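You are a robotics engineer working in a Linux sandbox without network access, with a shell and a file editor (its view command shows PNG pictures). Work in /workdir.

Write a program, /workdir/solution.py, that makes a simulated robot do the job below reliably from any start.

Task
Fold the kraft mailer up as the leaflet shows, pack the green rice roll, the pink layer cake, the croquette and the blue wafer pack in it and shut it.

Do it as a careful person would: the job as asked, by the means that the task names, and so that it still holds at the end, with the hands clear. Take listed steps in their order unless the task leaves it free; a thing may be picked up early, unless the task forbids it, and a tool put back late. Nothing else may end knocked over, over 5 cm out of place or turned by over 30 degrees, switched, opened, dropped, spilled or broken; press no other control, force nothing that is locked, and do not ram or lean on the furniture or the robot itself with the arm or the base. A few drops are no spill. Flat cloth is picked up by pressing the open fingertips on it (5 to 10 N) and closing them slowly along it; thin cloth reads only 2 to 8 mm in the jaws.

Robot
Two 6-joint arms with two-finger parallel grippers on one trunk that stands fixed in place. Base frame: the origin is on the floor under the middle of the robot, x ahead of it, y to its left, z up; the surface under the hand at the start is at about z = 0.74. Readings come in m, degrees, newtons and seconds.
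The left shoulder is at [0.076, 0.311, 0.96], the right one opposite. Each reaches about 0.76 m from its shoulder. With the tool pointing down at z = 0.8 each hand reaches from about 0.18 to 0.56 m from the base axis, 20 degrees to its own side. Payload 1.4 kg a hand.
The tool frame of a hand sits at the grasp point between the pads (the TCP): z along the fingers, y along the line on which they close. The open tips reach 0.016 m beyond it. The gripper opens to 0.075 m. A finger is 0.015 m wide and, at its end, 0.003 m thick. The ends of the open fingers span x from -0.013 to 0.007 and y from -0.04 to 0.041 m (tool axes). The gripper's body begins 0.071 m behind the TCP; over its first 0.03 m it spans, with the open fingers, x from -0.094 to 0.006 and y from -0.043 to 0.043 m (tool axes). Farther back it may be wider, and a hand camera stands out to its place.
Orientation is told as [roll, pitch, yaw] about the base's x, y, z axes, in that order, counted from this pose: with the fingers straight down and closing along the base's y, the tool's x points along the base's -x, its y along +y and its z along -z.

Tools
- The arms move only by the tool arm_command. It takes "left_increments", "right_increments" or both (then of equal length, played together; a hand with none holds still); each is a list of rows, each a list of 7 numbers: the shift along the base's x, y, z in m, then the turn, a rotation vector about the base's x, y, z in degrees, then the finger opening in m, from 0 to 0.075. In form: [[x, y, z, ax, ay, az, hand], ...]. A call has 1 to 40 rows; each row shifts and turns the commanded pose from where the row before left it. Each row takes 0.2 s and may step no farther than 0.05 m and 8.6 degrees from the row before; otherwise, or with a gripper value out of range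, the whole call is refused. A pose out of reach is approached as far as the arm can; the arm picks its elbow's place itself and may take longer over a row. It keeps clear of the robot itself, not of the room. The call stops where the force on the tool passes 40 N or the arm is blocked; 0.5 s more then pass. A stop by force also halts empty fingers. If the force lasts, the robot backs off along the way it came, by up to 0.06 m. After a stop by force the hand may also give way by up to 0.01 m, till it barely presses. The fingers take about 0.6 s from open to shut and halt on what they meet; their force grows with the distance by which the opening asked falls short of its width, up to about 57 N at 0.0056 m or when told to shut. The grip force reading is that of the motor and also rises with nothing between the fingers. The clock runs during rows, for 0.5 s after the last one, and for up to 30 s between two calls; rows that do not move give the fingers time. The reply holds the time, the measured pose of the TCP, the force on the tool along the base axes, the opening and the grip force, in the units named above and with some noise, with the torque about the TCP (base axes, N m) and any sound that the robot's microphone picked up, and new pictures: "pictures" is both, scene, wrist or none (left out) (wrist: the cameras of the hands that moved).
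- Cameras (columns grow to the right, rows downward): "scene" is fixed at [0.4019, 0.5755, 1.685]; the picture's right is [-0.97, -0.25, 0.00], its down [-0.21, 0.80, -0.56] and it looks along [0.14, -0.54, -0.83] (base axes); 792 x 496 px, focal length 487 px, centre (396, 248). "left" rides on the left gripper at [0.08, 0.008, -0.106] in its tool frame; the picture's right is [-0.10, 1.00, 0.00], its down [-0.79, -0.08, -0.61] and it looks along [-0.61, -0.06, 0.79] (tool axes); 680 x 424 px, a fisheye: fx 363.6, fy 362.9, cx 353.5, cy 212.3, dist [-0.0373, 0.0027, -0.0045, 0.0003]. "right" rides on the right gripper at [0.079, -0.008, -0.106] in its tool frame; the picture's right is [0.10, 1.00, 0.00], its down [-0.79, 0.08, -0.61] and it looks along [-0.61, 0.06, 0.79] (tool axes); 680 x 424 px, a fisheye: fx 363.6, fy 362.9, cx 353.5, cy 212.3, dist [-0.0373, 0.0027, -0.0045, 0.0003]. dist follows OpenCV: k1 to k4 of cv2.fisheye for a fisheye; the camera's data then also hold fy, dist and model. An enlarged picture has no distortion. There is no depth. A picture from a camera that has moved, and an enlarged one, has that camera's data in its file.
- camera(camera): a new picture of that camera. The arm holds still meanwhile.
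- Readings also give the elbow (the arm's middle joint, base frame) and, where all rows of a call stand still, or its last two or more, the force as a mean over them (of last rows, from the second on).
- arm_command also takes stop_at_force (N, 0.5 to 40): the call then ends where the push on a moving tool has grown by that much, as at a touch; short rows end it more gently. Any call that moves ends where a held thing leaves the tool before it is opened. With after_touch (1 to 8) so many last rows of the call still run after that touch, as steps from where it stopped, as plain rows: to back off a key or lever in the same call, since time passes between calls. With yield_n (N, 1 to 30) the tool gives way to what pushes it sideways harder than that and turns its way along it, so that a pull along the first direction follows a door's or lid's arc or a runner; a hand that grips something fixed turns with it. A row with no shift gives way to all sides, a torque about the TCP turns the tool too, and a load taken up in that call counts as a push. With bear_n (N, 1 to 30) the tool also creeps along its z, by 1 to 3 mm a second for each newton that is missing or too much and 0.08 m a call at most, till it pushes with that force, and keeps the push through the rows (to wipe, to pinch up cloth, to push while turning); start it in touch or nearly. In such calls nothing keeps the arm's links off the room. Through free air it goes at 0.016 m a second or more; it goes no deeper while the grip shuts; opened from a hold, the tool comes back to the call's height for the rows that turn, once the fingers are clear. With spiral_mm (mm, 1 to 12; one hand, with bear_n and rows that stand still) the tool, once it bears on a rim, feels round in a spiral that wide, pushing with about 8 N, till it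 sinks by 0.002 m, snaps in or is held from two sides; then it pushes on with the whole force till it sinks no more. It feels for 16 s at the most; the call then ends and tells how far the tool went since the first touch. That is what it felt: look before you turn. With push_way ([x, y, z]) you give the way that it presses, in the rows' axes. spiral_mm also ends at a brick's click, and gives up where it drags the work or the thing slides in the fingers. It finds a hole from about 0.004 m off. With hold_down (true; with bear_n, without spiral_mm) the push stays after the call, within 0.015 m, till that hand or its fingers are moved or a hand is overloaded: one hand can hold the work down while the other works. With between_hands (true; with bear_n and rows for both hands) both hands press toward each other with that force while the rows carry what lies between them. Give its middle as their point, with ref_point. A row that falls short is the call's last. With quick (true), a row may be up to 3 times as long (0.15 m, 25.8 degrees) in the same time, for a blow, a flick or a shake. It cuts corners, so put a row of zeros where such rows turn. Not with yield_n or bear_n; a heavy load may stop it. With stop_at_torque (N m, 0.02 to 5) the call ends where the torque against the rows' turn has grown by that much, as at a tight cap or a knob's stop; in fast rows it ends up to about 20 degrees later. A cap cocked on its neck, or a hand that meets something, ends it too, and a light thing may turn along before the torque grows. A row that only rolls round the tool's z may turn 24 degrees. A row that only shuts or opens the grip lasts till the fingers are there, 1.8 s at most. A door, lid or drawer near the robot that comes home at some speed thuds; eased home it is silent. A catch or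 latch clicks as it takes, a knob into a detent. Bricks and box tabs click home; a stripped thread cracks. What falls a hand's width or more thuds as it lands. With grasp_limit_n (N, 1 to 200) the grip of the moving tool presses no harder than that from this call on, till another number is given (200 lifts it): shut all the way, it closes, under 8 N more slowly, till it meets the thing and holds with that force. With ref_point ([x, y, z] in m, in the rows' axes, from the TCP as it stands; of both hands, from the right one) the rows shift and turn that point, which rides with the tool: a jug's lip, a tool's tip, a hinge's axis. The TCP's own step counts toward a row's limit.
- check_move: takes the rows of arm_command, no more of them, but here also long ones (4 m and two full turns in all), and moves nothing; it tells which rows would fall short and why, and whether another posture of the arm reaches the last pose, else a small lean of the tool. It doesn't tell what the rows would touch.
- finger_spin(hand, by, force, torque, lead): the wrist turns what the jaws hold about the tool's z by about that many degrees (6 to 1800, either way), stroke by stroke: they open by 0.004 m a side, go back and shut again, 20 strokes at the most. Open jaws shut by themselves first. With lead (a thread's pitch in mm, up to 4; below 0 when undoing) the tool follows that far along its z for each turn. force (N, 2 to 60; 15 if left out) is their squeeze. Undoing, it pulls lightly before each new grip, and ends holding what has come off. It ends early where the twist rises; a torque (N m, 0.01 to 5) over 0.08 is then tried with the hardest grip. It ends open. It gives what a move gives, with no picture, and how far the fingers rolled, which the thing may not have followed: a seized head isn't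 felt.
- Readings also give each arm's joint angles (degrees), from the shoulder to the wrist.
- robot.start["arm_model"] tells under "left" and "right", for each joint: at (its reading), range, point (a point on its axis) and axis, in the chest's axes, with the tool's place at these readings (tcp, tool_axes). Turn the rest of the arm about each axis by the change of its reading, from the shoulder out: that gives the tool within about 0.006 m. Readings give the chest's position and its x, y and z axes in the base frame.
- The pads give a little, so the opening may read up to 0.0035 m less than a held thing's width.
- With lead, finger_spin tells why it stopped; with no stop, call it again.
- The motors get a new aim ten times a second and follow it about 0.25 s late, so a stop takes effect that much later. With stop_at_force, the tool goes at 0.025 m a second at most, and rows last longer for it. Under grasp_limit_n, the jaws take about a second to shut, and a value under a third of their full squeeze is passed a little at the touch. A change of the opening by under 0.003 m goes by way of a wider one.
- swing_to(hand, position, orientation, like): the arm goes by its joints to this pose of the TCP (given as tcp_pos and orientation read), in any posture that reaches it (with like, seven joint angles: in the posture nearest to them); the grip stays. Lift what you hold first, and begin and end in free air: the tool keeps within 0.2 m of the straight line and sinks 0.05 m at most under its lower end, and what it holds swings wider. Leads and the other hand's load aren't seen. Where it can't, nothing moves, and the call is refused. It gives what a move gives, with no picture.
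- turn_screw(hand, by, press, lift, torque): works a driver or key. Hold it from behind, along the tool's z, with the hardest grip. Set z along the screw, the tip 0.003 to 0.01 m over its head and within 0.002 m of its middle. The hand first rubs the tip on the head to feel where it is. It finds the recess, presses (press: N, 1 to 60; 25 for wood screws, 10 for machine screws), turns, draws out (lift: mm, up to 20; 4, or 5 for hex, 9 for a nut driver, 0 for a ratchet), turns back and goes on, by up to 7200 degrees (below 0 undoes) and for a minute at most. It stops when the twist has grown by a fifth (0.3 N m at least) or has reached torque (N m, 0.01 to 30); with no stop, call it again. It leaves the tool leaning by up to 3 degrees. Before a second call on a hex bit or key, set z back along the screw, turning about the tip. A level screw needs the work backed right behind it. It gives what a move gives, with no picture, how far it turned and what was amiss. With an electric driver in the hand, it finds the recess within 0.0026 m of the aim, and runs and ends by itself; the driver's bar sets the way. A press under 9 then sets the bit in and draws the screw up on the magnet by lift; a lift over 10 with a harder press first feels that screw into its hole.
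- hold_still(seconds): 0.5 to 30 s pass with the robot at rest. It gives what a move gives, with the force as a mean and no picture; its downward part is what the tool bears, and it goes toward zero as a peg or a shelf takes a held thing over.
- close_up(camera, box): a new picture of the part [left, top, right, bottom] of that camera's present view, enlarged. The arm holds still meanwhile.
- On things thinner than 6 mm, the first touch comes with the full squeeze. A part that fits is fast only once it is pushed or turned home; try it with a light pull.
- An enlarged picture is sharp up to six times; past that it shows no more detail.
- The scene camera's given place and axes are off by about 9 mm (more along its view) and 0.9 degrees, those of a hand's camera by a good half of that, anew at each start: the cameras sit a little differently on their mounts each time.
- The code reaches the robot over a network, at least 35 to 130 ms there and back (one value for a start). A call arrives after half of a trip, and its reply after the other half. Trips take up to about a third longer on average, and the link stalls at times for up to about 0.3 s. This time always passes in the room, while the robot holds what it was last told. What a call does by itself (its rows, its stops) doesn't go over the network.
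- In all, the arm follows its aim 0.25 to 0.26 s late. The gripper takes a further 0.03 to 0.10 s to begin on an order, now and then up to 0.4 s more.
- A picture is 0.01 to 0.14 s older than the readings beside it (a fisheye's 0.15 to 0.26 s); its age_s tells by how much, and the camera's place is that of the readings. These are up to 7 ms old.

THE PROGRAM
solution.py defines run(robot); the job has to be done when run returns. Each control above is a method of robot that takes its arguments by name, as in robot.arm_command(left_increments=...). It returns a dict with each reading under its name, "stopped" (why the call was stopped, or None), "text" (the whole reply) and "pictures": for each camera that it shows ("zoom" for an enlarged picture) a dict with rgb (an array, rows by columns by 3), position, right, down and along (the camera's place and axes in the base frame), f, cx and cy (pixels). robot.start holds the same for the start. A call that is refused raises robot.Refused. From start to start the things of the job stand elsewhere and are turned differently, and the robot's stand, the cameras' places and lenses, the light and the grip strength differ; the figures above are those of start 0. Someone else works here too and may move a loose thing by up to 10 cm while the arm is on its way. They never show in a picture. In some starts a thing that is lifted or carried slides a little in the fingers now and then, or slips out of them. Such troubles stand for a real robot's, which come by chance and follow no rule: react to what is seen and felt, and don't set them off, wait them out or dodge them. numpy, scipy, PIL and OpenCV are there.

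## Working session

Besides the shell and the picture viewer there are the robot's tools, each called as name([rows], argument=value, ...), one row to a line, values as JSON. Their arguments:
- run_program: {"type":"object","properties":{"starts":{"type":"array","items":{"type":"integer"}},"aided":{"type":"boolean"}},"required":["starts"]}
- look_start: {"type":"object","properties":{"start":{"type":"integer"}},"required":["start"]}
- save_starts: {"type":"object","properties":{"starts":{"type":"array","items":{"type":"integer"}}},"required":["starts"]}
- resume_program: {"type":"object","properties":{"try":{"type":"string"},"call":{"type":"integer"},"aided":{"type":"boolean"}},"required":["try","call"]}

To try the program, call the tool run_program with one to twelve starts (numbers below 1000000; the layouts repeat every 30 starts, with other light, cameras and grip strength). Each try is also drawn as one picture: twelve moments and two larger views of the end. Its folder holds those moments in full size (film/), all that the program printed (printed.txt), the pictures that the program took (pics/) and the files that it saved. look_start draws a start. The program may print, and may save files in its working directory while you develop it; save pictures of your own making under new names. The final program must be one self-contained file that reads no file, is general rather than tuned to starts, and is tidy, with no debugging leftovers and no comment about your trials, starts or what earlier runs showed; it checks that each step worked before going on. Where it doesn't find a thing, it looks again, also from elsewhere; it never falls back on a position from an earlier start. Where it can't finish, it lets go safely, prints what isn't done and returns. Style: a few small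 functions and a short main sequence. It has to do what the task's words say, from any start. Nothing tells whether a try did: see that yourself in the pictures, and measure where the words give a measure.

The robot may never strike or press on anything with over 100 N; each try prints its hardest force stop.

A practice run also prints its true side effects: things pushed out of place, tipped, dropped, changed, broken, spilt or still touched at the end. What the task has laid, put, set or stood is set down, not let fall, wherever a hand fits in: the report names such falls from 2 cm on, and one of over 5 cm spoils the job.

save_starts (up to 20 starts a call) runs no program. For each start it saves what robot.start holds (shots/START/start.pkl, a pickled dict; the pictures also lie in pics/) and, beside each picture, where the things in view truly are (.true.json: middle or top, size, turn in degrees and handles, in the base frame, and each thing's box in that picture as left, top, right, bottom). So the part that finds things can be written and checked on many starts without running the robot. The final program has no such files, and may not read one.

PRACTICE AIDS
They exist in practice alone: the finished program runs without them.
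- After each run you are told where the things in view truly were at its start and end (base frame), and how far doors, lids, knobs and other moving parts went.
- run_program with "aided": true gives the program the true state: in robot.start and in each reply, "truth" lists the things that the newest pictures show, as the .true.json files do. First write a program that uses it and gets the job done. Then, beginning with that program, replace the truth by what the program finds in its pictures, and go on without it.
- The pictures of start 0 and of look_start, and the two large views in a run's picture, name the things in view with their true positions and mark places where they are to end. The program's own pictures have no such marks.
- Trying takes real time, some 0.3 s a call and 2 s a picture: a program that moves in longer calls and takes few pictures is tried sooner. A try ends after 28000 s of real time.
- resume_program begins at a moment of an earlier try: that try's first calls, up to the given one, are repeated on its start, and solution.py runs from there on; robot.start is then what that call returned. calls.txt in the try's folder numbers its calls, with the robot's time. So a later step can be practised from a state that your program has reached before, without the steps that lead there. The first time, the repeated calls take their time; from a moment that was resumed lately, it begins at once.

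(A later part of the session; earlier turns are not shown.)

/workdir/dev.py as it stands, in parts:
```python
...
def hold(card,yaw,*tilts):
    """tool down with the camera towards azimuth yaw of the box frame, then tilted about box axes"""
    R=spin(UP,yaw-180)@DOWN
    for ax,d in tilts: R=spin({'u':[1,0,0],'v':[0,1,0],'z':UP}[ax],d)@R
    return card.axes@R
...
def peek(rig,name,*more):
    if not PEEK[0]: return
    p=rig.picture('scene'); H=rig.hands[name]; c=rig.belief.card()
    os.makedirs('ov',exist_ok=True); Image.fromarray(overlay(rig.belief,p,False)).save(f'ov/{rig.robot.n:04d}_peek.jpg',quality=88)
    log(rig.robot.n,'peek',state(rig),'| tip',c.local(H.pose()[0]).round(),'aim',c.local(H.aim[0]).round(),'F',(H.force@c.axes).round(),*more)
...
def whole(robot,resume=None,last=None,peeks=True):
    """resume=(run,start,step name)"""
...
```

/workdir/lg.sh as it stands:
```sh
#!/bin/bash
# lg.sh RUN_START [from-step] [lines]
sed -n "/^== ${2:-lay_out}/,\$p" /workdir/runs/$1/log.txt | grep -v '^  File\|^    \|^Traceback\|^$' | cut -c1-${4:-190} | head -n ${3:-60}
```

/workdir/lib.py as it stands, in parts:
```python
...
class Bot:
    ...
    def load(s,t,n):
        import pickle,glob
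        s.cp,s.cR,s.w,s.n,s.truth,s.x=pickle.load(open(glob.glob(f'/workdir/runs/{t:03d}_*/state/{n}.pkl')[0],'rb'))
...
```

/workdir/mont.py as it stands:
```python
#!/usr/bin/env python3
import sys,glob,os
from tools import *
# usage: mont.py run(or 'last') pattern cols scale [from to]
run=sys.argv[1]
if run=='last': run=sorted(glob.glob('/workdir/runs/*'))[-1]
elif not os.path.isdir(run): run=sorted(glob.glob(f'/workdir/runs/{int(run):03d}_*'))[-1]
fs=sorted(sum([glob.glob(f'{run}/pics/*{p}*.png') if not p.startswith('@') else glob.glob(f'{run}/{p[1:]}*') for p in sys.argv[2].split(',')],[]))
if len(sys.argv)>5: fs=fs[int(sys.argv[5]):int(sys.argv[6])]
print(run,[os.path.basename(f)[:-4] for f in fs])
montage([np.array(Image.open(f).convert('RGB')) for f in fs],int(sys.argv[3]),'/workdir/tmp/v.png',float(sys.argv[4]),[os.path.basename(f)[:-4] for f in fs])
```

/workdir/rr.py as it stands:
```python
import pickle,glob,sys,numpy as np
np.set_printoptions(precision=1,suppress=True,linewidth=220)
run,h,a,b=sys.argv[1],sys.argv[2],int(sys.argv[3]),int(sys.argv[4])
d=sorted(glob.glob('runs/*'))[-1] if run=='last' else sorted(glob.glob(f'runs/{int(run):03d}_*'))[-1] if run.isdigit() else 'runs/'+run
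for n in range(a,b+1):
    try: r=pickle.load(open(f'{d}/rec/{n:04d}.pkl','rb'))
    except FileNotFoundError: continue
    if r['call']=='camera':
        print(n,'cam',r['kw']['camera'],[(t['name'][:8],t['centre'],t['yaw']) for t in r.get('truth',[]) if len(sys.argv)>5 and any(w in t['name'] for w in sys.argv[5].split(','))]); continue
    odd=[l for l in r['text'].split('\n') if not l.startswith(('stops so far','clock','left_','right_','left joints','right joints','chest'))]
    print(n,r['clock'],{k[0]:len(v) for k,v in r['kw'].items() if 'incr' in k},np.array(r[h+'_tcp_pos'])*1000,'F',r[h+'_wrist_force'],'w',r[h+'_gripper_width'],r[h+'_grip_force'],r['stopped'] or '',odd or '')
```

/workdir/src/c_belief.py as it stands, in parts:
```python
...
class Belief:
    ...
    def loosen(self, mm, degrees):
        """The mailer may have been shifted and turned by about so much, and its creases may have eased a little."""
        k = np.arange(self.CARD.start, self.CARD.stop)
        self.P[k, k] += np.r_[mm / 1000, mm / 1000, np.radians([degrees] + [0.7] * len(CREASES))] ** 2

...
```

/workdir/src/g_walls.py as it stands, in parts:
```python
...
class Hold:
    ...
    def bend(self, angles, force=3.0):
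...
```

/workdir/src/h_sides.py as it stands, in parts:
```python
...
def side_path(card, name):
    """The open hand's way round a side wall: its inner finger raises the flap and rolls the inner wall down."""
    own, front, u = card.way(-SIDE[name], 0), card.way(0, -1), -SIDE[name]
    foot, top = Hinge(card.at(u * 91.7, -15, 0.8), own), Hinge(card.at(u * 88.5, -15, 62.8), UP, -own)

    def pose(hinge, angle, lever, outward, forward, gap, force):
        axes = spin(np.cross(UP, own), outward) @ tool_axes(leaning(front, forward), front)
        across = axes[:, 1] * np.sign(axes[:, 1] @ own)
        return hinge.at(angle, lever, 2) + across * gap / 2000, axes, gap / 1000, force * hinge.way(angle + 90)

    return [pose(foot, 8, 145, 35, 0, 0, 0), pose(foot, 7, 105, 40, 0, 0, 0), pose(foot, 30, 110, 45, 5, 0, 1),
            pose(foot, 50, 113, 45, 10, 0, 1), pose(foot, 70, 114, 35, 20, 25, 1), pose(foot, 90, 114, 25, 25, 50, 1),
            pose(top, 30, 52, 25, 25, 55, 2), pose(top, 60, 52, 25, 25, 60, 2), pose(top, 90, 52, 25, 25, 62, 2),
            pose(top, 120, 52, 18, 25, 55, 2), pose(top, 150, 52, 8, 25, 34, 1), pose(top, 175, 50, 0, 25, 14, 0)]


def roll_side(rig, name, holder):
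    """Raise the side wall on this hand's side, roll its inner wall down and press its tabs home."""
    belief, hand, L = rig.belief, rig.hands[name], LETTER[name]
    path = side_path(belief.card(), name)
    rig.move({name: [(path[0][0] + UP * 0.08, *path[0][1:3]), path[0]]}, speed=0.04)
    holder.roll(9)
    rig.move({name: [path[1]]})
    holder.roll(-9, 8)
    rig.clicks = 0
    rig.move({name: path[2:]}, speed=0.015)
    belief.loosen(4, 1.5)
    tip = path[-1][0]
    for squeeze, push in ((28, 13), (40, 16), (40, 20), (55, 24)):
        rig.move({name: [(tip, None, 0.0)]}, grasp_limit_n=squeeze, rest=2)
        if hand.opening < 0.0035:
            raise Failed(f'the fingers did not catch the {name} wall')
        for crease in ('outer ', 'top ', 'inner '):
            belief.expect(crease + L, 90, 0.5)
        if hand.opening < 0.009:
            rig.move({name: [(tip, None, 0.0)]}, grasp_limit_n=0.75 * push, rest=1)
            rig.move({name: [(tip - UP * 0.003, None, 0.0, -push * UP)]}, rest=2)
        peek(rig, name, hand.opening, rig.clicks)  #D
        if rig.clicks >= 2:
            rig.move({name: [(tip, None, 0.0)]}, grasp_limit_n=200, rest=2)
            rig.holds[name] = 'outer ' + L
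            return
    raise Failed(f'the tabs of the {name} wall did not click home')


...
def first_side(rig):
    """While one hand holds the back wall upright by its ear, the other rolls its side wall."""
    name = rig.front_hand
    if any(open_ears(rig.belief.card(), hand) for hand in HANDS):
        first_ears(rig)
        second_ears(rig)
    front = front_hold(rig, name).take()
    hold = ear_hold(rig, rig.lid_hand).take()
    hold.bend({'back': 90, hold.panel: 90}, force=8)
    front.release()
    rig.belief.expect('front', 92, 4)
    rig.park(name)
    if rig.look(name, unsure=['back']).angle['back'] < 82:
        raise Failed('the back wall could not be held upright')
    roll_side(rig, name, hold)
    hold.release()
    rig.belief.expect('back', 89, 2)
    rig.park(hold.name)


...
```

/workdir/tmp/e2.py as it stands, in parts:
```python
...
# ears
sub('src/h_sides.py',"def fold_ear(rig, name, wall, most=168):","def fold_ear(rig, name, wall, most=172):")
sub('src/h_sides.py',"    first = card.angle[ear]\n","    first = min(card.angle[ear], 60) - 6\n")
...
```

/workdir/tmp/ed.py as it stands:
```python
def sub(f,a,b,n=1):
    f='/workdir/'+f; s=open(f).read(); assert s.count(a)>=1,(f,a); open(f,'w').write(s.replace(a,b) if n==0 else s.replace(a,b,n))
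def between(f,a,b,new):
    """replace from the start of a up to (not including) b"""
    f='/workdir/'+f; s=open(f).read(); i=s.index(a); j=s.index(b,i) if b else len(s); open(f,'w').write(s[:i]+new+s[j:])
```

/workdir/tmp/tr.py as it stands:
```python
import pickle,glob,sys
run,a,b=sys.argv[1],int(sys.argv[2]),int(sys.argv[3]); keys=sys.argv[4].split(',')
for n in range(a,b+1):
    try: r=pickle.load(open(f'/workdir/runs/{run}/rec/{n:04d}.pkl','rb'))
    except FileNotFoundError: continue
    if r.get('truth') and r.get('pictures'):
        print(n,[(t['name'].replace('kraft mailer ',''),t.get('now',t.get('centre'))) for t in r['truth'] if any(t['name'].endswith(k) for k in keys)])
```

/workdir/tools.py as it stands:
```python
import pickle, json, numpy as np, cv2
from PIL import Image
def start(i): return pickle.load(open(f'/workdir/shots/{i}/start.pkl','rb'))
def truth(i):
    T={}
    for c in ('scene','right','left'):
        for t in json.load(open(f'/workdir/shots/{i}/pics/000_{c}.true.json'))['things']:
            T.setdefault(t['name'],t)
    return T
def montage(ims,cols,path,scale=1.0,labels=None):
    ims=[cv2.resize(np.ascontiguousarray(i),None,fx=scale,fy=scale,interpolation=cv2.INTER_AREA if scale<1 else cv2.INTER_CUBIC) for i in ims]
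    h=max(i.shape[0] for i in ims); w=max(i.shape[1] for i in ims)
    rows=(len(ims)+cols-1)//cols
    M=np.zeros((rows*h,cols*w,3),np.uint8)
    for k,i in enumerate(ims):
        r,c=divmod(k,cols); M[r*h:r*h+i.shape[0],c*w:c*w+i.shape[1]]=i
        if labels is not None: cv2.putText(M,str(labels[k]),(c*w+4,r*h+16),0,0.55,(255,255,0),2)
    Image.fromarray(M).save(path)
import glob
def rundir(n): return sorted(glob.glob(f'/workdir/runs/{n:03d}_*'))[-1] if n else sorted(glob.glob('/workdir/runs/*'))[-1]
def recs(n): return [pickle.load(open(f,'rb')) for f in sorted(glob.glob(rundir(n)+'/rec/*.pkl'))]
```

View /workdir/tmp/v.png

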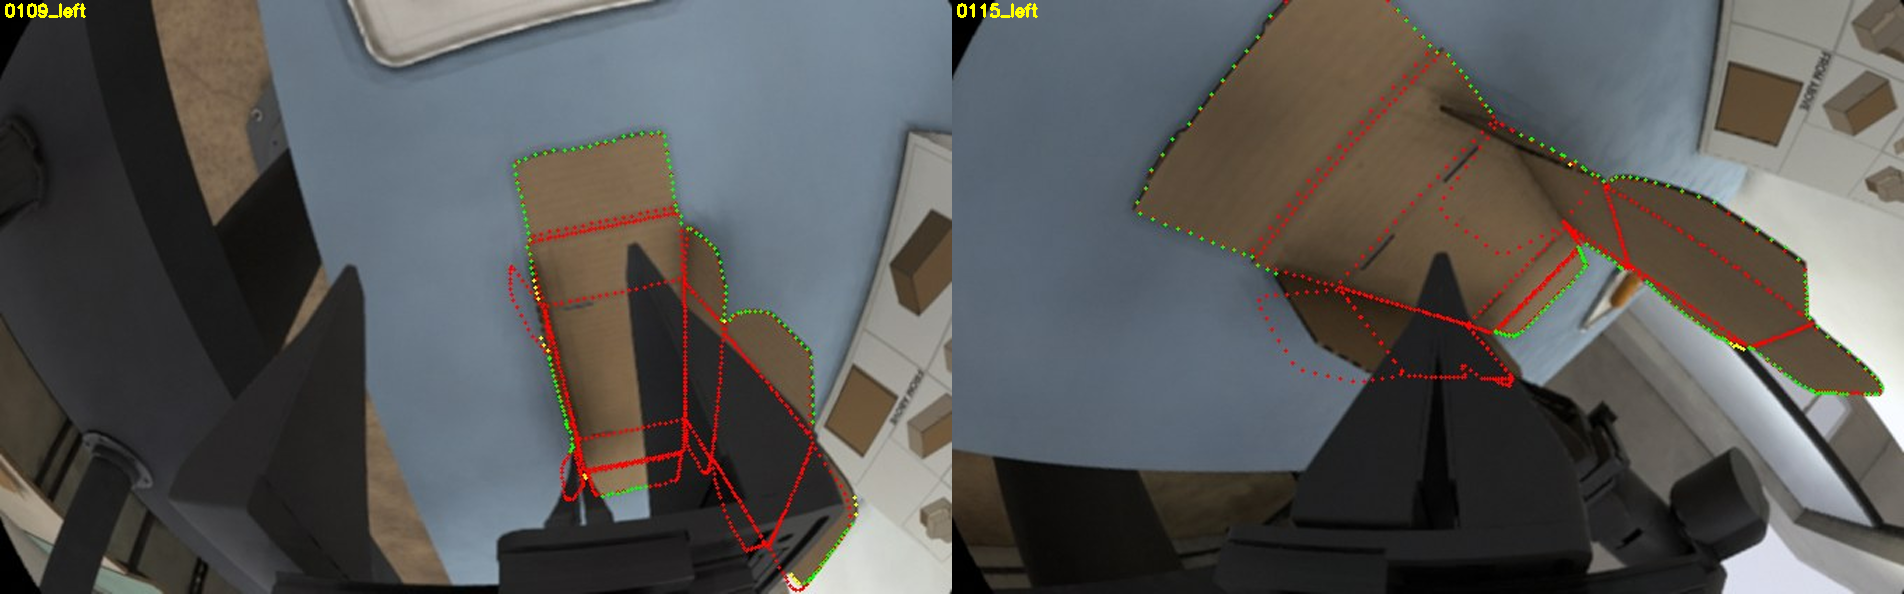

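```bash
cd /workdir; cp -r src tmp/src_080; cat tmp/ed.py; cd tmp; cat > e1.py <<'E'
from ed import *
sub('h_sides.py','''    def pose(hinge, angle, lever, outward, forward, gap, force):''','''    def pose(hinge, angle, lever, outward, forward, gap, force, pull=0.0):''')
sub('h_sides.py','''        return hinge.at(angle, lever, 2) + across * gap / 2000, axes, gap / 1000, force * hinge.way(angle + 90)
''','''        push = force * hinge.way(angle + 90) + pull * hinge.way(angle)
        return hinge.at(angle, lever, 2) + across * gap / 2000, axes, gap / 1000, push
''')
between('h_sides.py','    return [pose(foot, 8, 145','def roll_side','''    return [pose(foot, 8, 145, 35, 0, 0, 0), pose(foot, 7, 105, 40, 0, 0, 0), pose(foot, 30, 106, 45, 5, 0, 1),
            pose(foot, 50, 105, 45, 10, 0, 1), pose(foot, 70, 102, 35, 20, 25, 1), pose(foot, 90, 98, 25, 25, 50, 1),
            pose(top, 30, 36, 25, 25, 55, 2), pose(top, 60, 37, 25, 25, 58, 2.5, 0.5), pose(top, 90, 40, 25, 25, 60, 2.5, 1),
            pose(top, 120, 44, 18, 25, 55, 2.5, 1), pose(top, 150, 49, 8, 25, 34, 1.5, 1.5), pose(top, 175, 52, 0, 25, 14, 0, 2)]


''')
sub('h_sides.py','''    belief.loosen(4, 1.5)
    tip = path[-1][0]
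''','''    belief.loosen(4, 1.5)
    peek(rig, name, 'rolled')  #D
    tip = path[-1][0]
''')
E
python e1.py; sed -n 25,75p ../src/h_sides.py; cat > ../solution.py <<'E'
import sys; sys.path.insert(0,'/workdir')
from dev import *
def run(robot): whole(robot, resume=(80,11,'first_side'), last='second_side')
E
```

```text
def sub(f,a,b,n=1):
    f='/workdir/'+f; s=open(f).read(); assert s.count(a)>=1,(f,a); open(f,'w').write(s.replace(a,b) if n==0 else s.replace(a,b,n))
def between(f,a,b,new):
    """replace from the start of a up to (not including) b"""
    f='/workdir/'+f; s=open(f).read(); i=s.index(a); j=s.index(b,i) if b else len(s); open(f,'w').write(s[:i]+new+s[j:])
    peek(rig, name)  #D
    rig.move({name: [(hinge.at(a, 40, 5), None, None) for a in range(most - 20, 45, -20)]
              + [(hinge.at(30, 90) + UP * 0.05, None, None)]})
    rig.belief.expect(ear, 90, 8)
    rig.belief.doubt('back', 5)


def side_path(card, name):
    """The open hand's way round a side wall: its inner finger raises the flap and rolls the inner wall down."""
    own, front, u = card.way(-SIDE[name], 0), card.way(0, -1), -SIDE[name]
    foot, top = Hinge(card.at(u * 91.7, -15, 0.8), own), Hinge(card.at(u * 88.5, -15, 62.8), UP, -own)

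    def pose(hinge, angle, lever, outward, forward, gap, force):
        axes = spin(np.cross(UP, own), outward) @ tool_axes(leaning(front, forward), front)
        across = axes[:, 1] * np.sign(axes[:, 1] @ own)
        return hinge.at(angle, lever, 2) + across * gap / 2000, axes, gap / 1000, force * hinge.way(angle + 90)

    return [pose(foot, 8, 145, 35, 0, 0, 0), pose(foot, 7, 105, 40, 0, 0, 0), pose(foot, 30, 110, 45, 5, 0, 1),
            pose(foot, 50, 113, 45, 10, 0, 1), pose(foot, 70, 114, 35, 20, 25, 1), pose(foot, 90, 114, 25, 25, 50, 1),
            pose(top, 30, 52, 25, 25, 55, 2), pose(top, 60, 52, 25, 25, 60, 2), pose(top, 90, 52, 25, 25, 62, 2),
            pose(top, 120, 52, 18, 25, 55, 2), pose(top, 150, 52, 8, 25, 34, 1), pose(top, 175, 50, 0, 25, 14, 0)]


def roll_side(rig, name, holder):
    """Raise the side wall on this hand's side, roll its inner wall down and press its tabs home."""
    belief, hand, L = rig.belief, rig.hands[name], LETTER[name]
    path = side_path(belief.card(), name)
    rig.move({name: [(path[0][0] + UP * 0.08, *path[0][1:3]), path[0]]}, speed=0.04)
    holder.roll(9)
    rig.move({name: [path[1]]})
    holder.roll(-9, 8)
    rig.clicks = 0
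    rig.move({name: path[2:]}, speed=0.015)
    belief.loosen(4, 1.5)
    tip = path[-1][0]
    for squeeze, push in ((28, 13), (40, 16), (40, 20), (55, 24)):
        rig.move({name: [(tip, None, 0.0)]}, grasp_limit_n=squeeze, rest=2)
        if hand.opening < 0.0035:
            raise Failed(f'the fingers did not catch the {name} wall')
        for crease in ('outer ', 'top ', 'inner '):
            belief.expect(crease + L, 90, 0.5)
        if hand.opening < 0.009:
            rig.move({name: [(tip, None, 0.0)]}, grasp_limit_n=0.75 * push, rest=1)
            rig.move({name: [(tip - UP * 0.003, None, 0.0, -push * UP)]}, rest=2)
        peek(rig, name, hand.opening, rig.clicks)  #D
        if rig.clicks >= 2:
            rig.move({name: [(tip, None, 0.0)]}, grasp_limit_n=200, rest=2)
            rig.holds[name] = 'outer ' + L
            return
    raise Failed(f'the tabs of the {name} wall did not click home')
Traceback (most recent call last):
  File "/workdir/tmp/e1.py", line 2, in <module>
    sub('h_sides.py','''    def pose(hinge, angle, lever, outward, forward, gap, force):''','''    def pose(hinge, angle, lever, outward, forward, gap, force, pull=0.0):''')
    ~~~^^^^^^^^^^^^^^^^^^^^^^^^^^^^^^^^^^^^^^^^^^^^^^^^^^^^^^^^^^^^^^^^^^^^^^^^^^^^^^^^^^^^^^^^^^^^^^^^^^^^^^^^^^^^^^^^^^^^^^^^^^^^^^^^^^^^^^^^^^^^^^^^^^^^^^^^^^^^^^^^^^^^^^
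  File "/workdir/tmp/ed.py", line 2, in sub
    f='/workdir/'+f; s=open(f).read(); assert s.count(a)>=1,(f,a); open(f,'w').write(s.replace(a,b) if n==0 else s.replace(a,b,n))
                       ~~~~^^^
FileNotFoundError: [Errno 2] No such file or directory: '/workdir/h_sides.py'
```

```bash
cd /workdir/tmp; sed -i "s#f='/workdir/'+f#f='/workdir/'+('src/' if f[1]=='_' else '')+f#" ed.py; python e1.py; grep -n "pull" ../src/h_sides.py
```

```text
37:    def pose(hinge, angle, lever, outward, forward, gap, force, pull=0.0):
40:        push = force * hinge.way(angle + 90) + pull * hinge.way(angle)
```

resume_program(try="080_start11", call=133, aided=true)

```text
start 11: the program ran to its end; ended at 353 s after 62 calls; force stops 0; side effects: none; picture: runs/081_start11/film.png
truly, at the start (base frame, m): kraft mailer middle [0.358, 0.036, 0.741], turned -78.0 degrees; green rice roll middle [0.494, 0.461, 0.754], turned 170.0 degrees; kraft mailer inside top [0.362, 0.037, 0.742], turned -78.0 degrees; pink layer cake middle [0.475, 0.384, 0.754], turned 161.0 degrees; croquette middle [0.291, -0.329, 0.754], turned -32.0 degrees; blue wafer pack middle [0.33, -0.259, 0.753], turned -23.0 degrees; kraft mailer right front ear middle [0.295, -0.095, 0.741], turned to -0.0 degrees (shut 90.0, open 0.0); kraft mailer front wall middle [0.271, 0.018, 0.741], turned to 0.0 degrees (shut 90.0, open 0.0); kraft mailer left wall top middle [0.326, 0.189, 0.741], turned to 0.0 degrees (shut 90.0, open 0.0); kraft mailer left inner wall middle [0.32, 0.221, 0.741], turned to 0.0 degrees (shut 90.0, open 0.0); kraft mailer right outer wall middle [0.382, -0.085, 0.741], turned to -0.0 degrees (shut 90.0, open 0.0); kraft mailer left outer wall middle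 [0.333, 0.156, 0.741], turned to -0.0 degrees (shut 90.0, open 0.0); kraft mailer right wall top middle [0.389, -0.117, 0.741], turned to 0.0 degrees (shut 90.0, open 0.0); kraft mailer left back ear middle [0.42, 0.166, 0.741], turned to 0.0 degrees (shut 90.0, open 0.0); kraft mailer right inner wall middle [0.395, -0.15, 0.741], turned to 0.0 degrees (shut 90.0, open 0.0); kraft mailer left front ear middle [0.249, 0.131, 0.741], turned to -0.0 degrees (shut 90.0, open 0.0)
truly, at the end (base frame, m): kraft mailer middle [0.31, 0.024, 0.797], turned -102.0 degrees; green rice roll middle [0.494, 0.461, 0.754], turned 170.0 degrees; kraft mailer inside top [0.312, 0.023, 0.793], turned -102.0 degrees; pink layer cake middle [0.475, 0.384, 0.754], turned 161.0 degrees; croquette middle [0.292, -0.334, 0.754], turned -31.0 degrees; blue wafer pack middle [0.33, -0.263, 0.753], turned -22.0 degrees; kraft mailer left inner wall middle [0.352, 0.208, 0.797], turned to 1.1 degrees (shut 90.0, open 0.0); kraft mailer left front ear middle [0.349, 0.104, 0.84], turned to 95.4 degrees (shut 90.0, open 0.0); kraft mailer left wall top middle [0.344, 0.176, 0.797], turned to 1.1 degrees (shut 90.0, open 0.0); kraft mailer left outer wall middle [0.336, 0.144, 0.797], turned to 0.9 degrees (shut 90.0, open 0.0); kraft mailer right wall top middle [0.332, -0.114, 0.811], turned to 41.3 degrees (shut 90.0, open 0.0); snack tray middle [0.311, -0.299, 0.745], turned -28.0 degrees; kraft mailer front wall middle [0.322, 0.021, 0.864], turned to 83.1 degrees (shut 90.0, open 0.0); kraft mailer right inner wall middle [0.35, -0.088, 0.815], turned to 65.8 degrees (shut 90.0, open 0.0); kraft mailer left back ear middle [0.373, 0.101, 0.767], turned to 90.3 degrees (shut 90.0, open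 0.0); kraft mailer right front ear middle [0.312, -0.068, 0.84], turned to 89.6 degrees (shut 90.0, open 0.0)
truly, parts that move: kraft mailer right front ear turns from 90 (shut) to 0 (open) degrees: -0 at the start, -80.9 to 172 on the way, 89.6 at the end; kraft mailer front wall turns from 90 (shut) to 0 (open) degrees: 0 at the start, 0 to 164.6 on the way, 83.1 at the end; kraft mailer left wall top turns from 90 (shut) to 0 (open) degrees: 0 at the start, 0 to 1.1 on the way, 1.1 at the end; kraft mailer left inner wall turns from 90 (shut) to 0 (open) degrees: 0 at the start, 0 to 1.1 on the way, 1.1 at the end; kraft mailer right outer wall turns from 90 (shut) to 0 (open) degrees: -0 at the start, -0 to 90.3 on the way, 52 at the end; kraft mailer left outer wall turns from 90 (shut) to 0 (open) degrees: -0 at the start, -0.1 to 9.5 on the way, 0.9 at the end; kraft mailer right wall top turns from 90 (shut) to 0 (open) degrees: 0 at the start, -0.1 to 73.3 on the way, 41.3 at the end; kraft mailer left back ear turns from 90 (shut) to 0 (open) degrees: 0 at the start, -9.3 to 172 on the way, 90.3 at the end
FAILED first_side the right hand missed the panel that it was to pinch
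```

```bash
cd /workdir; ./lg.sh 081_start11 first_side 40 220; python tmp/tr.py 081_start11 140 175 "right outer wall,right wall top,right inner wall"; python rr.py 081_start11 right 143 160; python mont.py runs/081_start11 @ov/0146,@ov/0150,@film/08,@film/09,@film/10,@film/11 3 0.75
```

```text
== first_side 133
140 r149 0.97 E(419,42,-87) T-E(3,7,1) tilt1 back 87/89 feL 97/89 beL 90/90
146 peek E(419,42,-87) T-E(2,8,1) feL 97/89 feR 91/94 beR 91/100 oR 90/1 tR 67/-1 iR 111/0 | tip [ 83. -16.   9.] aim [ 89. -15.  11.] F [ 1. -2.  1.] rolled
150 peek E(419,42,-87) T-E(1,7,1) feL 97/89 beR 90/100 tR 68/90 iR 113/90 | tip [ 82. -18.   7.] aim [ 89. -15.   8.] F [ 1. -2. 14.] 0.006 0
154 peek E(419,42,-87) T-E(1,7,1) feL 97/89 beR 90/100 tR 68/90 iR 112/90 | tip [ 83. -18.   6.] aim [ 89. -15.   8.] F [-0. -1. 17.] 0.006 0
158 peek E(419,42,-87) T-E(1,7,1) feL 97/89 beR 90/100 tR 69/90 iR 111/90 | tip [ 83. -18.   5.] aim [ 89. -15.   8.] F [ 2. -4. 22.] 0.0059 0
162 peek E(419,42,-87) T-E(1,7,1) feL 97/89 beR 90/100 tR 70/90 iR 110/90 | tip [ 83. -19.   4.] aim [ 89. -15.   8.] F [ 1. -5. 27.] 0.0057 0
RETRY first_side the tabs of the right wall did not click home
171 l9 r19 s11 0.01>0.47 JUMP {'y': -68, 'yaw': 15, 'back': 60} E(417,-20,-70) T-E(-106,43,-32) tilt74 front 83/93 oR 52/90 tR 39/90 iR 65/90
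RETRY first_side the right hand missed the panel that it was to pinch
183 l9 r20 s9 0.51 E(413,-23,-71) T-E(-102,46,-31) tilt74 front 83/93 tR 40/90 iR 65/90
RETRY first_side the right hand missed the panel that it was to pinch
195 l9 r19 s15 0.52 E(410,-26,-71) T-E(-100,50,-31) tilt74 front 83/93 tR 41/90 iR 66/90
FAILED the right hand missed the panel that it was to pinch
140 []
146 [('right outer wall', 90.3), ('right inner wall', 110.9), ('right wall top', 67.0)]
150 [('right outer wall', 90.0), ('right inner wall', 112.6), ('right wall top', 67.5)]
154 [('right outer wall', 90.0), ('right inner wall', 111.9), ('right wall top', 68.2)]
158 [('right outer wall', 90.0), ('right inner wall', 111.2), ('right wall top', 68.9)]
162 [('right outer wall', 90.0), ('right inner wall', 109.8), ('right wall top', 70.4)]
169 [('right wall top', 39.3), ('right inner wall', 64.6), ('right outer wall', 52.0)]
170 [('right wall top', 39.3), ('right inner wall', 64.6), ('right outer wall', 52.0)]
171 [('right wall top', 39.3), ('right inner wall', 64.6), ('right outer wall', 52.0)]
143 285.4 {'r': 2} [ 420.6 -158.4  761.9] F [-0.6, -0.8, 2.5] w 0.0002 43.5  
144 286.6 {'l': 3} [ 419.8 -157.   761.9] F [1.0, -1.1, 0.5] w 0.0002 42.8  
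145 291.6 {'r': 22} [403.1 -32.4 769.3] F [-1.7, -1.4, 0.8] w 0.014 0.5  
146 cam scene []
147 293.4 {'r': 3} [404.2 -31.9 771.3] F [-0.7, -0.2, 1.0] w 0.0053 29.4  
148 294.4 {'r': 2} [404.3 -32.1 771.3] F [0.1, -0.5, 0.1] w 0.006 13.5  
149 296.0 {'r': 5} [401.6 -30.5 767.8] F [-2.1, -1.4, 14.1] w 0.006 12.9  
150 cam scene []
151 297.7 {'r': 5} [404.2 -31.3 770.8] F [-0.2, -0.6, -1.8] w 0.0055 31.5  
152 298.7 {'r': 2} [404.1 -31.3 770.8] F [-0.1, -0.1, -1.9] w 0.006 13.3  
153 300.5 {'r': 6} [402.3 -31.5 766.7] F [-1.1, 0.2, 17.3] w 0.006 13.0  
154 cam scene []
155 302.4 {'r': 6} [405.  -32.  771.1] F [-1.0, -1.6, -2.5] w 0.0057 31.6  
156 303.4 {'r': 2} [405.2 -32.1 771.3] F [1.3, 2.2, -2.3] w 0.0059 18.2  
157 305.2 {'r': 6} [401.6 -30.9 765.8] F [-4.0, -1.8, 21.9] w 0.0059 17.8  
158 cam scene []
159 307.1 {'r': 6} [405.1 -31.6 770.4] F [0.6, 1.3, -2.3] w 0.0054 56.3  
160 308.1 {'r': 2} [405.2 -31.7 770.4] F [-0.4, 1.3, -1.4] w 0.0057 19.5  
runs/081_start11 ['08_258s', '09_296s', '10_310s', '11_353s', '0146_peek', '0150_peek']
```

View /workdir/tmp/v.png

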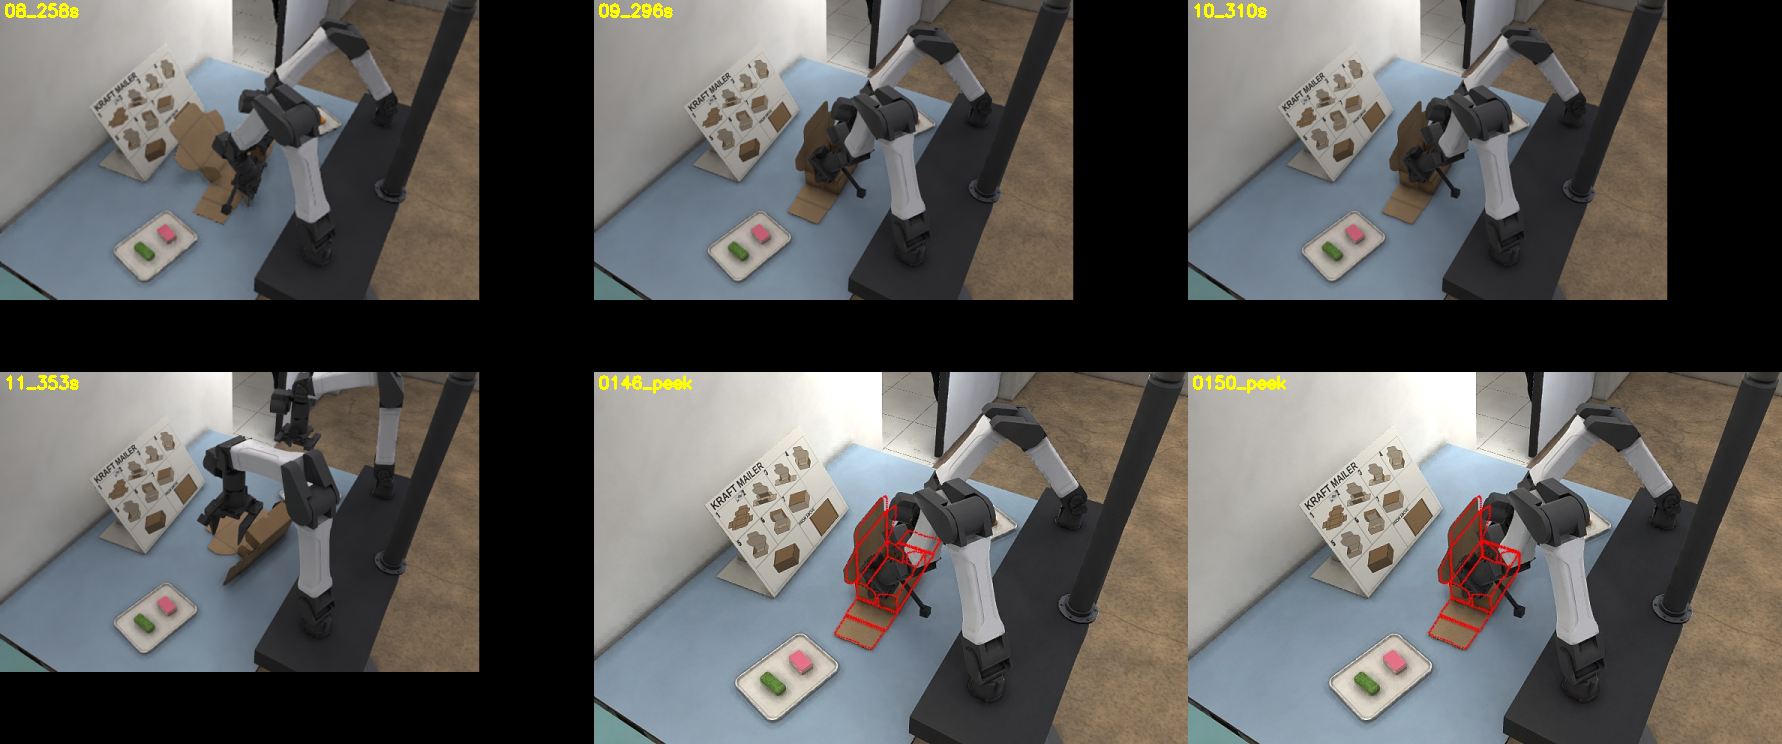

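```bash
cd /workdir; python tmp/tr.py 080_start0 150 200 "front wall,back wall,right wall top"; python tmp/tr.py 080_start3 150 185 "front wall,back wall,right wall top,left wall top"; python tmp/tr.py 080_start8 140 175 "front wall,back wall,right wall top,left wall top"; cp tmp/src_080/h_sides.py src/; cd tmp; cat > e1.py <<'E'
from ed import *
sub('h_sides.py','''    belief.loosen(4, 1.5)
    tip = path[-1][0]
''','''    belief.loosen(4, 1.5)
    peek(rig, name, 'rolled')  #D
    tip = path[-1][0]
''')
sub('h_sides.py',"hold.bend({'back': 90, hold.panel: 90}, force=8)","hold.bend({'back': 95, hold.panel: 90}, force=8)")
E
python e1.py
```

```text
150 [('right wall top', 0.0)]
151 [('right wall top', 0.0)]
156 [('front wall', 90.3), ('right wall top', 0.0), ('back wall', 74.1)]
160 [('back wall', 52.8), ('front wall', 90.3), ('right wall top', 0.0)]
162 [('front wall', 90.3), ('right wall top', 0.0)]
166 [('front wall', 89.9), ('right wall top', 0.0), ('back wall', 59.2)]
168 [('front wall', 89.8), ('right wall top', 0.0)]
175 [('back wall', 90.3), ('front wall', 79.1)]
184 [('right wall top', 69.3)]
188 [('right wall top', 70.3)]
192 [('right wall top', 71.1)]
196 [('right wall top', 71.9)]
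152 [('front wall', 90.5), ('right wall top', -0.0), ('left wall top', -0.1), ('back wall', 53.5)]
154 [('front wall', 90.5), ('left wall top', -0.1), ('right wall top', -0.0)]
161 [('left wall top', -0.1), ('back wall', 88.1), ('front wall', 90.6)]
170 [('right wall top', 88.8), ('left wall top', 0.1)]
174 [('right wall top', 88.9), ('front wall', 91.2), ('back wall', 88.3)]
183 [('left wall top', 88.4), ('right wall top', 89.1)]
141 [('front wall', 90.2), ('right wall top', -0.1), ('left wall top', -0.0)]
148 [('right wall top', -0.1), ('back wall', 87.5), ('front wall', 90.6)]
158 [('left wall top', 89.1), ('right wall top', 0.1)]
162 [('left wall top', 89.4), ('front wall', 91.0), ('back wall', 87.3)]
172 [('right wall top', 88.5), ('left wall top', 89.3)]
```

resume_program(try="080_start11", call=133, aided=true)

```text
start 11: the program ran to its end; ended at 350 s after 61 calls; force stops 1, the hardest at 40 N; side effects: none; picture: runs/082_start11/film.png
truly, at the start (base frame, m): kraft mailer middle [0.358, 0.036, 0.741], turned -78.0 degrees; green rice roll middle [0.494, 0.461, 0.754], turned 170.0 degrees; kraft mailer inside top [0.362, 0.037, 0.742], turned -78.0 degrees; pink layer cake middle [0.475, 0.384, 0.754], turned 161.0 degrees; croquette middle [0.291, -0.329, 0.754], turned -32.0 degrees; blue wafer pack middle [0.33, -0.259, 0.753], turned -23.0 degrees; kraft mailer right front ear middle [0.295, -0.095, 0.741], turned to -0.0 degrees (shut 90.0, open 0.0); kraft mailer front wall middle [0.271, 0.018, 0.741], turned to 0.0 degrees (shut 90.0, open 0.0); kraft mailer left wall top middle [0.326, 0.189, 0.741], turned to 0.0 degrees (shut 90.0, open 0.0); kraft mailer left inner wall middle [0.32, 0.221, 0.741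], turned to 0.0 degrees (shut 90.0, open 0.0); kraft mailer right outer wall middle [0.382, -0.085, 0.741], turned to -0.0 degrees (shut 90.0, open 0.0); kraft mailer left outer wall middle [0.333, 0.156, 0.741], turned to -0.0 degrees (shut 90.0, open 0.0); kraft mailer right wall top middle [0.389, -0.117, 0.741], turned to 0.0 degrees (shut 90.0, open 0.0); kraft mailer left back ear middle [0.42, 0.166, 0.741], turned to 0.0 degrees (shut 90.0, open 0.0); kraft mailer right inner wall middle [0.395, -0.15, 0.741], turned to 0.0 degrees (shut 90.0, open 0.0); kraft mailer left front ear middle [0.249, 0.131, 0.741], turned to -0.0 degrees (shut 90.0, open 0.0)
truly, at the end (base frame, m): kraft mailer middle [0.386, -0.022, 0.741], turned -59.0 degrees; green rice roll middle [0.494, 0.461, 0.754], turned 170.0 degrees; kraft mailer inside top [0.39, -0.02, 0.742], turned -59.0 degrees; pink layer cake middle [0.475, 0.384, 0.754], turned 161.0 degrees; croquette middle [0.292, -0.334, 0.754], turned -31.0 degrees; blue wafer pack middle [0.33, -0.263, 0.753], turned -22.0 degrees; kraft mailer left lid wing middle [0.419, 0.123, 0.853], turned to 0.5 degrees (shut 90.0, open 0.0); snack tray middle [0.311, -0.299, 0.745], turned -28.0 degrees; kraft mailer tuck flap middle [0.499, 0.046, 0.931], turned to -0.1 degrees (shut 90.0, open 0.0); kraft mailer left back ear middle [0.38, 0.079, 0.778], turned to 90.3 degrees (shut 90.0, open 0.0); kraft mailer right wall top middle [0.454, -0.134, 0.792], turned to 40.0 degrees (shut 90.0, open 0.0); kraft mailer right inner wall middle [0.439, -0.11, 0.806], turned to 64.8 degrees (shut 90.0, open 0.0); kraft mailer left inner wall middle [0.289, 0.14, 0.742], turned to 0.7 degrees (shut 90.0, open 0.0); kraft mailer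 lid middle [0.474, 0.031, 0.851], turned to 2.6 degrees (shut 90.0, open 0.0); kraft mailer left wall top middle [0.306, 0.112, 0.741], turned to 0.9 degrees (shut 90.0, open 0.0); kraft mailer right front ear middle [0.403, -0.116, 0.772], turned to 89.5 degrees (shut 90.0, open 0.0)
truly, parts that move: kraft mailer right front ear turns from 90 (shut) to 0 (open) degrees: -0 at the start, -0 to 96 on the way, 89.5 at the end; kraft mailer front wall turns from 90 (shut) to 0 (open) degrees: 0 at the start, 0 to 91.9 on the way, 85.5 at the end; kraft mailer left wall top turns from 90 (shut) to 0 (open) degrees: 0 at the start, 0 to 0.9 on the way, 0.9 at the end; kraft mailer left inner wall turns from 90 (shut) to 0 (open) degrees: 0 at the start, 0 to 0.8 on the way, 0.7 at the end; kraft mailer right outer wall turns from 90 (shut) to 0 (open) degrees: -0 at the start, -0 to 90.4 on the way, 51.1 at the end; kraft mailer left outer wall turns from 90 (shut) to 0 (open) degrees: -0 at the start, -0 to 9.7 on the way, 0.6 at the end; kraft mailer right wall top turns from 90 (shut) to 0 (open) degrees: 0 at the start, 0 to 73.5 on the way, 40 at the end; kraft mailer left back ear turns from 90 (shut) to 0 (open) degrees: 0 at the start, 0 to 101.3 on the way, 90.3 at the end
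FAILED first_side the right hand missed the panel that it was to pinch
```

```bash
cd /workdir; ./lg.sh 082_start11 first_side 40 220; python tmp/tr.py 082_start11 140 175 "right outer wall,right wall top,right inner wall,back wall,front wall"
```

```text
== first_side 133
140 r126 0.98 E(417,40,-87) T-E(5,9,1) tilt3 back 86/95 feL 97/89 beL 91/90
146 peek E(417,40,-87) T-E(4,9,-0) tilt2 feL 97/89 feR 92/94 beR 92/100 oR 90/1 tR 66/-1 iR 108/-0 | tip [ 80. -11.  17.] aim [ 89. -15.  13.] F [ 1. -3.  1.] rolled
150 peek E(417,40,-87) T-E(4,9,-0) tilt2 feL 98/89 beR 90/100 tR 68/90 iR 112/90 | tip [ 81. -14.  13.] aim [ 89. -15.  10.] F [ 0.  0. 16.] 0.0063 0
154 peek E(417,40,-87) T-E(3,9,1) tilt1 feL 97/89 beR 90/100 tR 68/90 iR 112/90 | tip [ 81. -14.  12.] aim [ 89. -15.  10.] F [ 0. -2. 19.] 0.0059 0
158 peek E(417,40,-87) T-E(2,9,1) feL 97/89 beR 90/100 tR 69/90 iR 111/90 | tip [ 81. -14.  10.] aim [ 89. -15.  10.] F [-0. -2. 22.] 0.0061 0
162 peek E(417,40,-87) T-E(2,9,1) feL 97/89 beR 90/100 tR 70/90 iR 110/90 | tip [ 81. -16.   9.] aim [ 89. -15.  10.] F [ 1. -4. 26.] 0.006 0
RETRY first_side the tabs of the right wall did not click home
  ! 165 stopped in row 2 (right hand): the force on the tool passed its limit at 40 N (the reading 
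170 l194 r141 s141 -0.23>0.77 JUMP {'x': -30, 'y': -75, 'yaw': 27, 'front': -8, 'back': -15} E(362,-36,-63) T-E(3,0,0) beR 87/100 oR 51/90 tR 38/90 iR 65/90
RETRY first_side the right hand missed the panel that it was to pinch
182 l139 r124 s158 0.84 E(373,-30,-62) T-E(3,1,0) tR 41/90 iR 66/90
RETRY first_side the right hand missed the panel that it was to pinch
194 l134 r123 s172 0.85 E(383,-23,-59) T-E(3,1,0) tR 40/90 iR 65/90
FAILED the right hand missed the panel that it was to pinch
140 [('back wall', 85.7), ('front wall', 91.9)]
146 [('right outer wall', 90.4), ('right inner wall', 108.4), ('right wall top', 66.4), ('front wall', 91.4)]
150 [('right outer wall', 90.0), ('right inner wall', 112.4), ('right wall top', 67.7)]
154 [('right outer wall', 89.9), ('right inner wall', 111.8), ('right wall top', 68.4)]
158 [('right outer wall', 89.9), ('right inner wall', 111.1), ('right wall top', 69.1)]
162 [('right outer wall', 89.9), ('right inner wall', 110.1), ('right wall top', 70.1)]
168 [('right inner wall', 65.4), ('right wall top', 37.8), ('right outer wall', 51.1), ('front wall', 91.2)]
169 [('right inner wall', 65.4), ('right wall top', 37.8), ('right outer wall', 51.1), ('front wall', 91.2)]
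170 [('right inner wall', 65.4), ('right wall top', 37.8), ('right outer wall', 51.1), ('front wall', 91.2)]
```

```bash
cd /workdir; python - <<'E'
import pickle
for run,ns in (('082_start11',(140,146,154,162)),('080_start11',(140,149)),('080_start0',(175,184)),('080_start3',(161,170))):
  for n in ns:
    r=pickle.load(open(f'runs/{run}/rec/{n:04d}.pkl','rb'))
    print(run,n,'L',r.get('left_tcp_pos'),r.get('left_orientation'),r.get('left_wrist_force'),r.get('left_wrist_torque'))
    print('   ',[(t['name'].replace('kraft mailer ',''),t.get('now'),t['centre'][2] if 'centre' in t else t.get('top'),t.get('tilt')) for t in r['truth'] if 'kraft' in t['name']])
E
python rr.py 082_start11 left 134 150
```

```text
082_start11 140 L None None None None
    [('kraft mailer', None, 0.744, 3), ('inside', None, [0.426, 0.05, 0.745], None), ('left back ear', 90.6, 0.777, None), ('left front ear', 97.2, 0.771, None), ('left outer wall', 0.6, 0.744, None), ('left wall top', -0.0, 0.744, None), ('left lid wing', 0.6, 0.867, None), ('back wall', 85.7, 0.778, None), ('left inner wall', -0.0, 0.744, None), ('front wall', 91.9, 0.772, None), ('lid', 2.5, 0.866, None), ('right back ear', 100.6, 0.777, None)]
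082_start11 146 L None None None None
    [('kraft mailer', None, 0.743, 2), ('inside', None, [0.425, 0.049, 0.744], None), ('right front ear', 91.9, 0.771, None), ('right outer wall', 90.4, 0.775, None), ('right inner wall', 108.4, 0.777, None), ('left back ear', 90.7, 0.776, None), ('right wall top', 66.4, 0.806, None), ('left front ear', 97.4, 0.771, None), ('right back ear', 91.5, 0.776, None), ('left outer wall', 1.0, 0.744, None), ('left wall top', -0.0, 0.744, None), ('front wall', 91.4, 0.772, None)]
082_start11 154 L None None None None
    [('kraft mailer', None, 0.742, 1), ('inside', None, [0.424, 0.049, 0.743], None), ('right front ear', 89.6, 0.77, None), ('right outer wall', 89.9, 0.773, None), ('right inner wall', 111.8, 0.775, None), ('left back ear', 90.7, 0.774, None), ('right wall top', 68.4, 0.805, None), ('left front ear', 97.4, 0.77, None), ('right back ear', 89.6, 0.774, None), ('left outer wall', 0.9, 0.743, None), ('left wall top', -0.0, 0.743, None), ('left lid wing', 0.5, 0.864, None)]
082_start11 162 L None None None None
    [('kraft mailer', None, 0.741, 0), ('inside', None, [0.423, 0.049, 0.742], None), ('right front ear', 89.6, 0.77, None), ('right outer wall', 89.9, 0.772, None), ('right inner wall', 110.1, 0.774, None), ('left back ear', 90.3, 0.773, None), ('right wall top', 70.1, 0.804, None), ('left front ear', 97.1, 0.77, None), ('right back ear', 89.6, 0.773, None), ('left outer wall', 0.8, 0.741, None), ('left wall top', -0.0, 0.742, None), ('left lid wing', 0.5, 0.861, None)]
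080_start11 140 L None None None None
    [('kraft mailer', None, 0.743, 1), ('inside', None, [0.424, 0.048, 0.744], None), ('left back ear', 91.4, 0.774, None), ('left front ear', 97.8, 0.77, None), ('left outer wall', 0.8, 0.742, None), ('left wall top', -0.0, 0.742, None), ('left lid wing', 0.6, 0.864, None), ('back wall', 86.7, 0.776, None), ('left inner wall', -0.0, 0.742, None), ('front wall', 91.5, 0.773, None), ('lid', 2.5, 0.863, None), ('right back ear', 100.6, 0.776, None)]
080_start11 149 L None None None None
    [('kraft mailer', None, 0.741, 0), ('inside', None, [0.424, 0.05, 0.742], None), ('right front ear', 89.6, 0.77, None), ('right outer wall', 89.9, 0.772, None), ('right inner wall', 111.0, 0.774, None), ('left back ear', 90.5, 0.772, None), ('right wall top', 69.1, 0.804, None), ('left front ear', 97.0, 0.77, None), ('left outer wall', 0.8, 0.742, None), ('right back ear', 89.6, 0.772, None), ('left wall top', 0.1, 0.742, None), ('front wall', 91.3, 0.772, None)]
080_start0 175 L None None None None
    [('kraft mailer', None, 0.741, 0), ('inside', None, [0.466, 0.024, 0.742], None), ('left back ear', 88.8, 0.77, None), ('left front ear', 96.3, 0.775, None), ('left outer wall', 0.1, 0.741, None), ('left wall top', -0.1, 0.741, None), ('left lid wing', 0.3, 0.861, None), ('back wall', 90.3, 0.772, None), ('left inner wall', -0.1, 0.741, None), ('front wall', 79.1, 0.771, None), ('lid', -0.0, 0.86, None), ('right back ear', 93.6, 0.77, None)]
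080_start0 184 L None None None None
    [('kraft mailer', None, 0.741, 0), ('inside', None, [0.467, 0.026, 0.742], None), ('right front ear', 89.6, 0.773, None), ('left back ear', 90.2, 0.77, None), ('right outer wall', 89.9, 0.772, None), ('right inner wall', 110.9, 0.774, None), ('left front ear', 96.2, 0.773, None), ('right wall top', 69.3, 0.804, None), ('left outer wall', 0.6, 0.741, None), ('right back ear', 89.6, 0.77, None), ('left wall top', 0.1, 0.742, None), ('left lid wing', 0.3, 0.861, None)]
080_start3 161 L None None None None
    [('kraft mailer', None, 0.741, 0), ('inside', None, [0.424, 0.03, 0.742], None), ('left back ear', 90.4, 0.771, None), ('left front ear', 96.7, 0.77, None), ('left outer wall', 0.3, 0.741, None), ('left wall top', -0.1, 0.741, None), ('left lid wing', 0.6, 0.861, None), ('back wall', 88.1, 0.772, None), ('left inner wall', -0.1, 0.741, None), ('front wall', 90.6, 0.772, None), ('lid', -0.0, 0.86, None), ('right back ear', 101.1, 0.771, None)]
080_start3 170 L None None None None
    [('kraft mailer', None, 0.741, 0), ('inside', None, [0.425, 0.034, 0.742], None), ('right front ear', 89.6, 0.77, None), ('right outer wall', 90.0, 0.772, None), ('right inner wall', 91.6, 0.773, None), ('left back ear', 92.3, 0.771, None), ('right wall top', 88.8, 0.803, None), ('left front ear', 98.4, 0.77, None), ('right back ear', 89.6, 0.771, None), ('left outer wall', 0.6, 0.741, None), ('left wall top', 0.1, 0.742, None), ('left lid wing', 0.6, 0.861, None)]
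134 268.6 {'l': 14} [456.3 139.1 876.1] F [-4.4, 1.2, -1.7] w 0.0401 0.1  
135 270.0 {'l': 4} [461.4 139.9 805. ] F [1.0, -2.0, 1.7] w 0.0401 0.2  
136 271.9 {'l': 5} [461.8 141.4 803.1] F [-0.5, 0.0, 0.8] w 0.0009 55.9  
137 274.9 {'l': 12} [421.9 136.4 784.5] F [0.8, -0.2, 15.1] w 0.0015 56.2  
138 277.3 {'r': 8} [421.6 135.9 784.9] F [0.8, 1.2, 14.2] w 0.0011 55.8  
139 278.7 {'r': 4} [421.4 135.3 785. ] F [-0.9, 1.7, 13.9] w 0.0011 55.8  
140 cam right []
141 282.6 {'r': 15} [421.5 135.  785. ] F [-1.4, 1.4, 13.7] w 0.0011 56.7  
142 283.8 {'l': 3} [422.8 143.4 786.6] F [1.4, -0.3, 0.2] w 0.0011 55.6  
143 284.8 {'r': 2} [423.2 144.1 786.2] F [0.8, -0.8, 2.7] w 0.0011 56.2  
144 286.0 {'l': 3} [422.3 135.3 784.8] F [-1.0, 1.8, 7.6] w 0.0011 56.2  
145 291.0 {'r': 22} [422.4 135.1 784.7] F [-1.2, 1.2, 11.2] w 0.0011 56.7  
146 cam scene []
147 292.8 {'r': 3} [422.4 134.8 784.8] F [-0.5, 2.3, 10.4] w 0.0011 55.8  
148 293.8 {'r': 2} [422.4 134.8 784.8] F [-0.9, 0.7, 10.3] w 0.0011 55.6  
149 295.4 {'r': 5} [422.4 134.8 784.3] F [0.0, 1.7, 10.6] w 0.0011 55.9  
150 cam scene []
```

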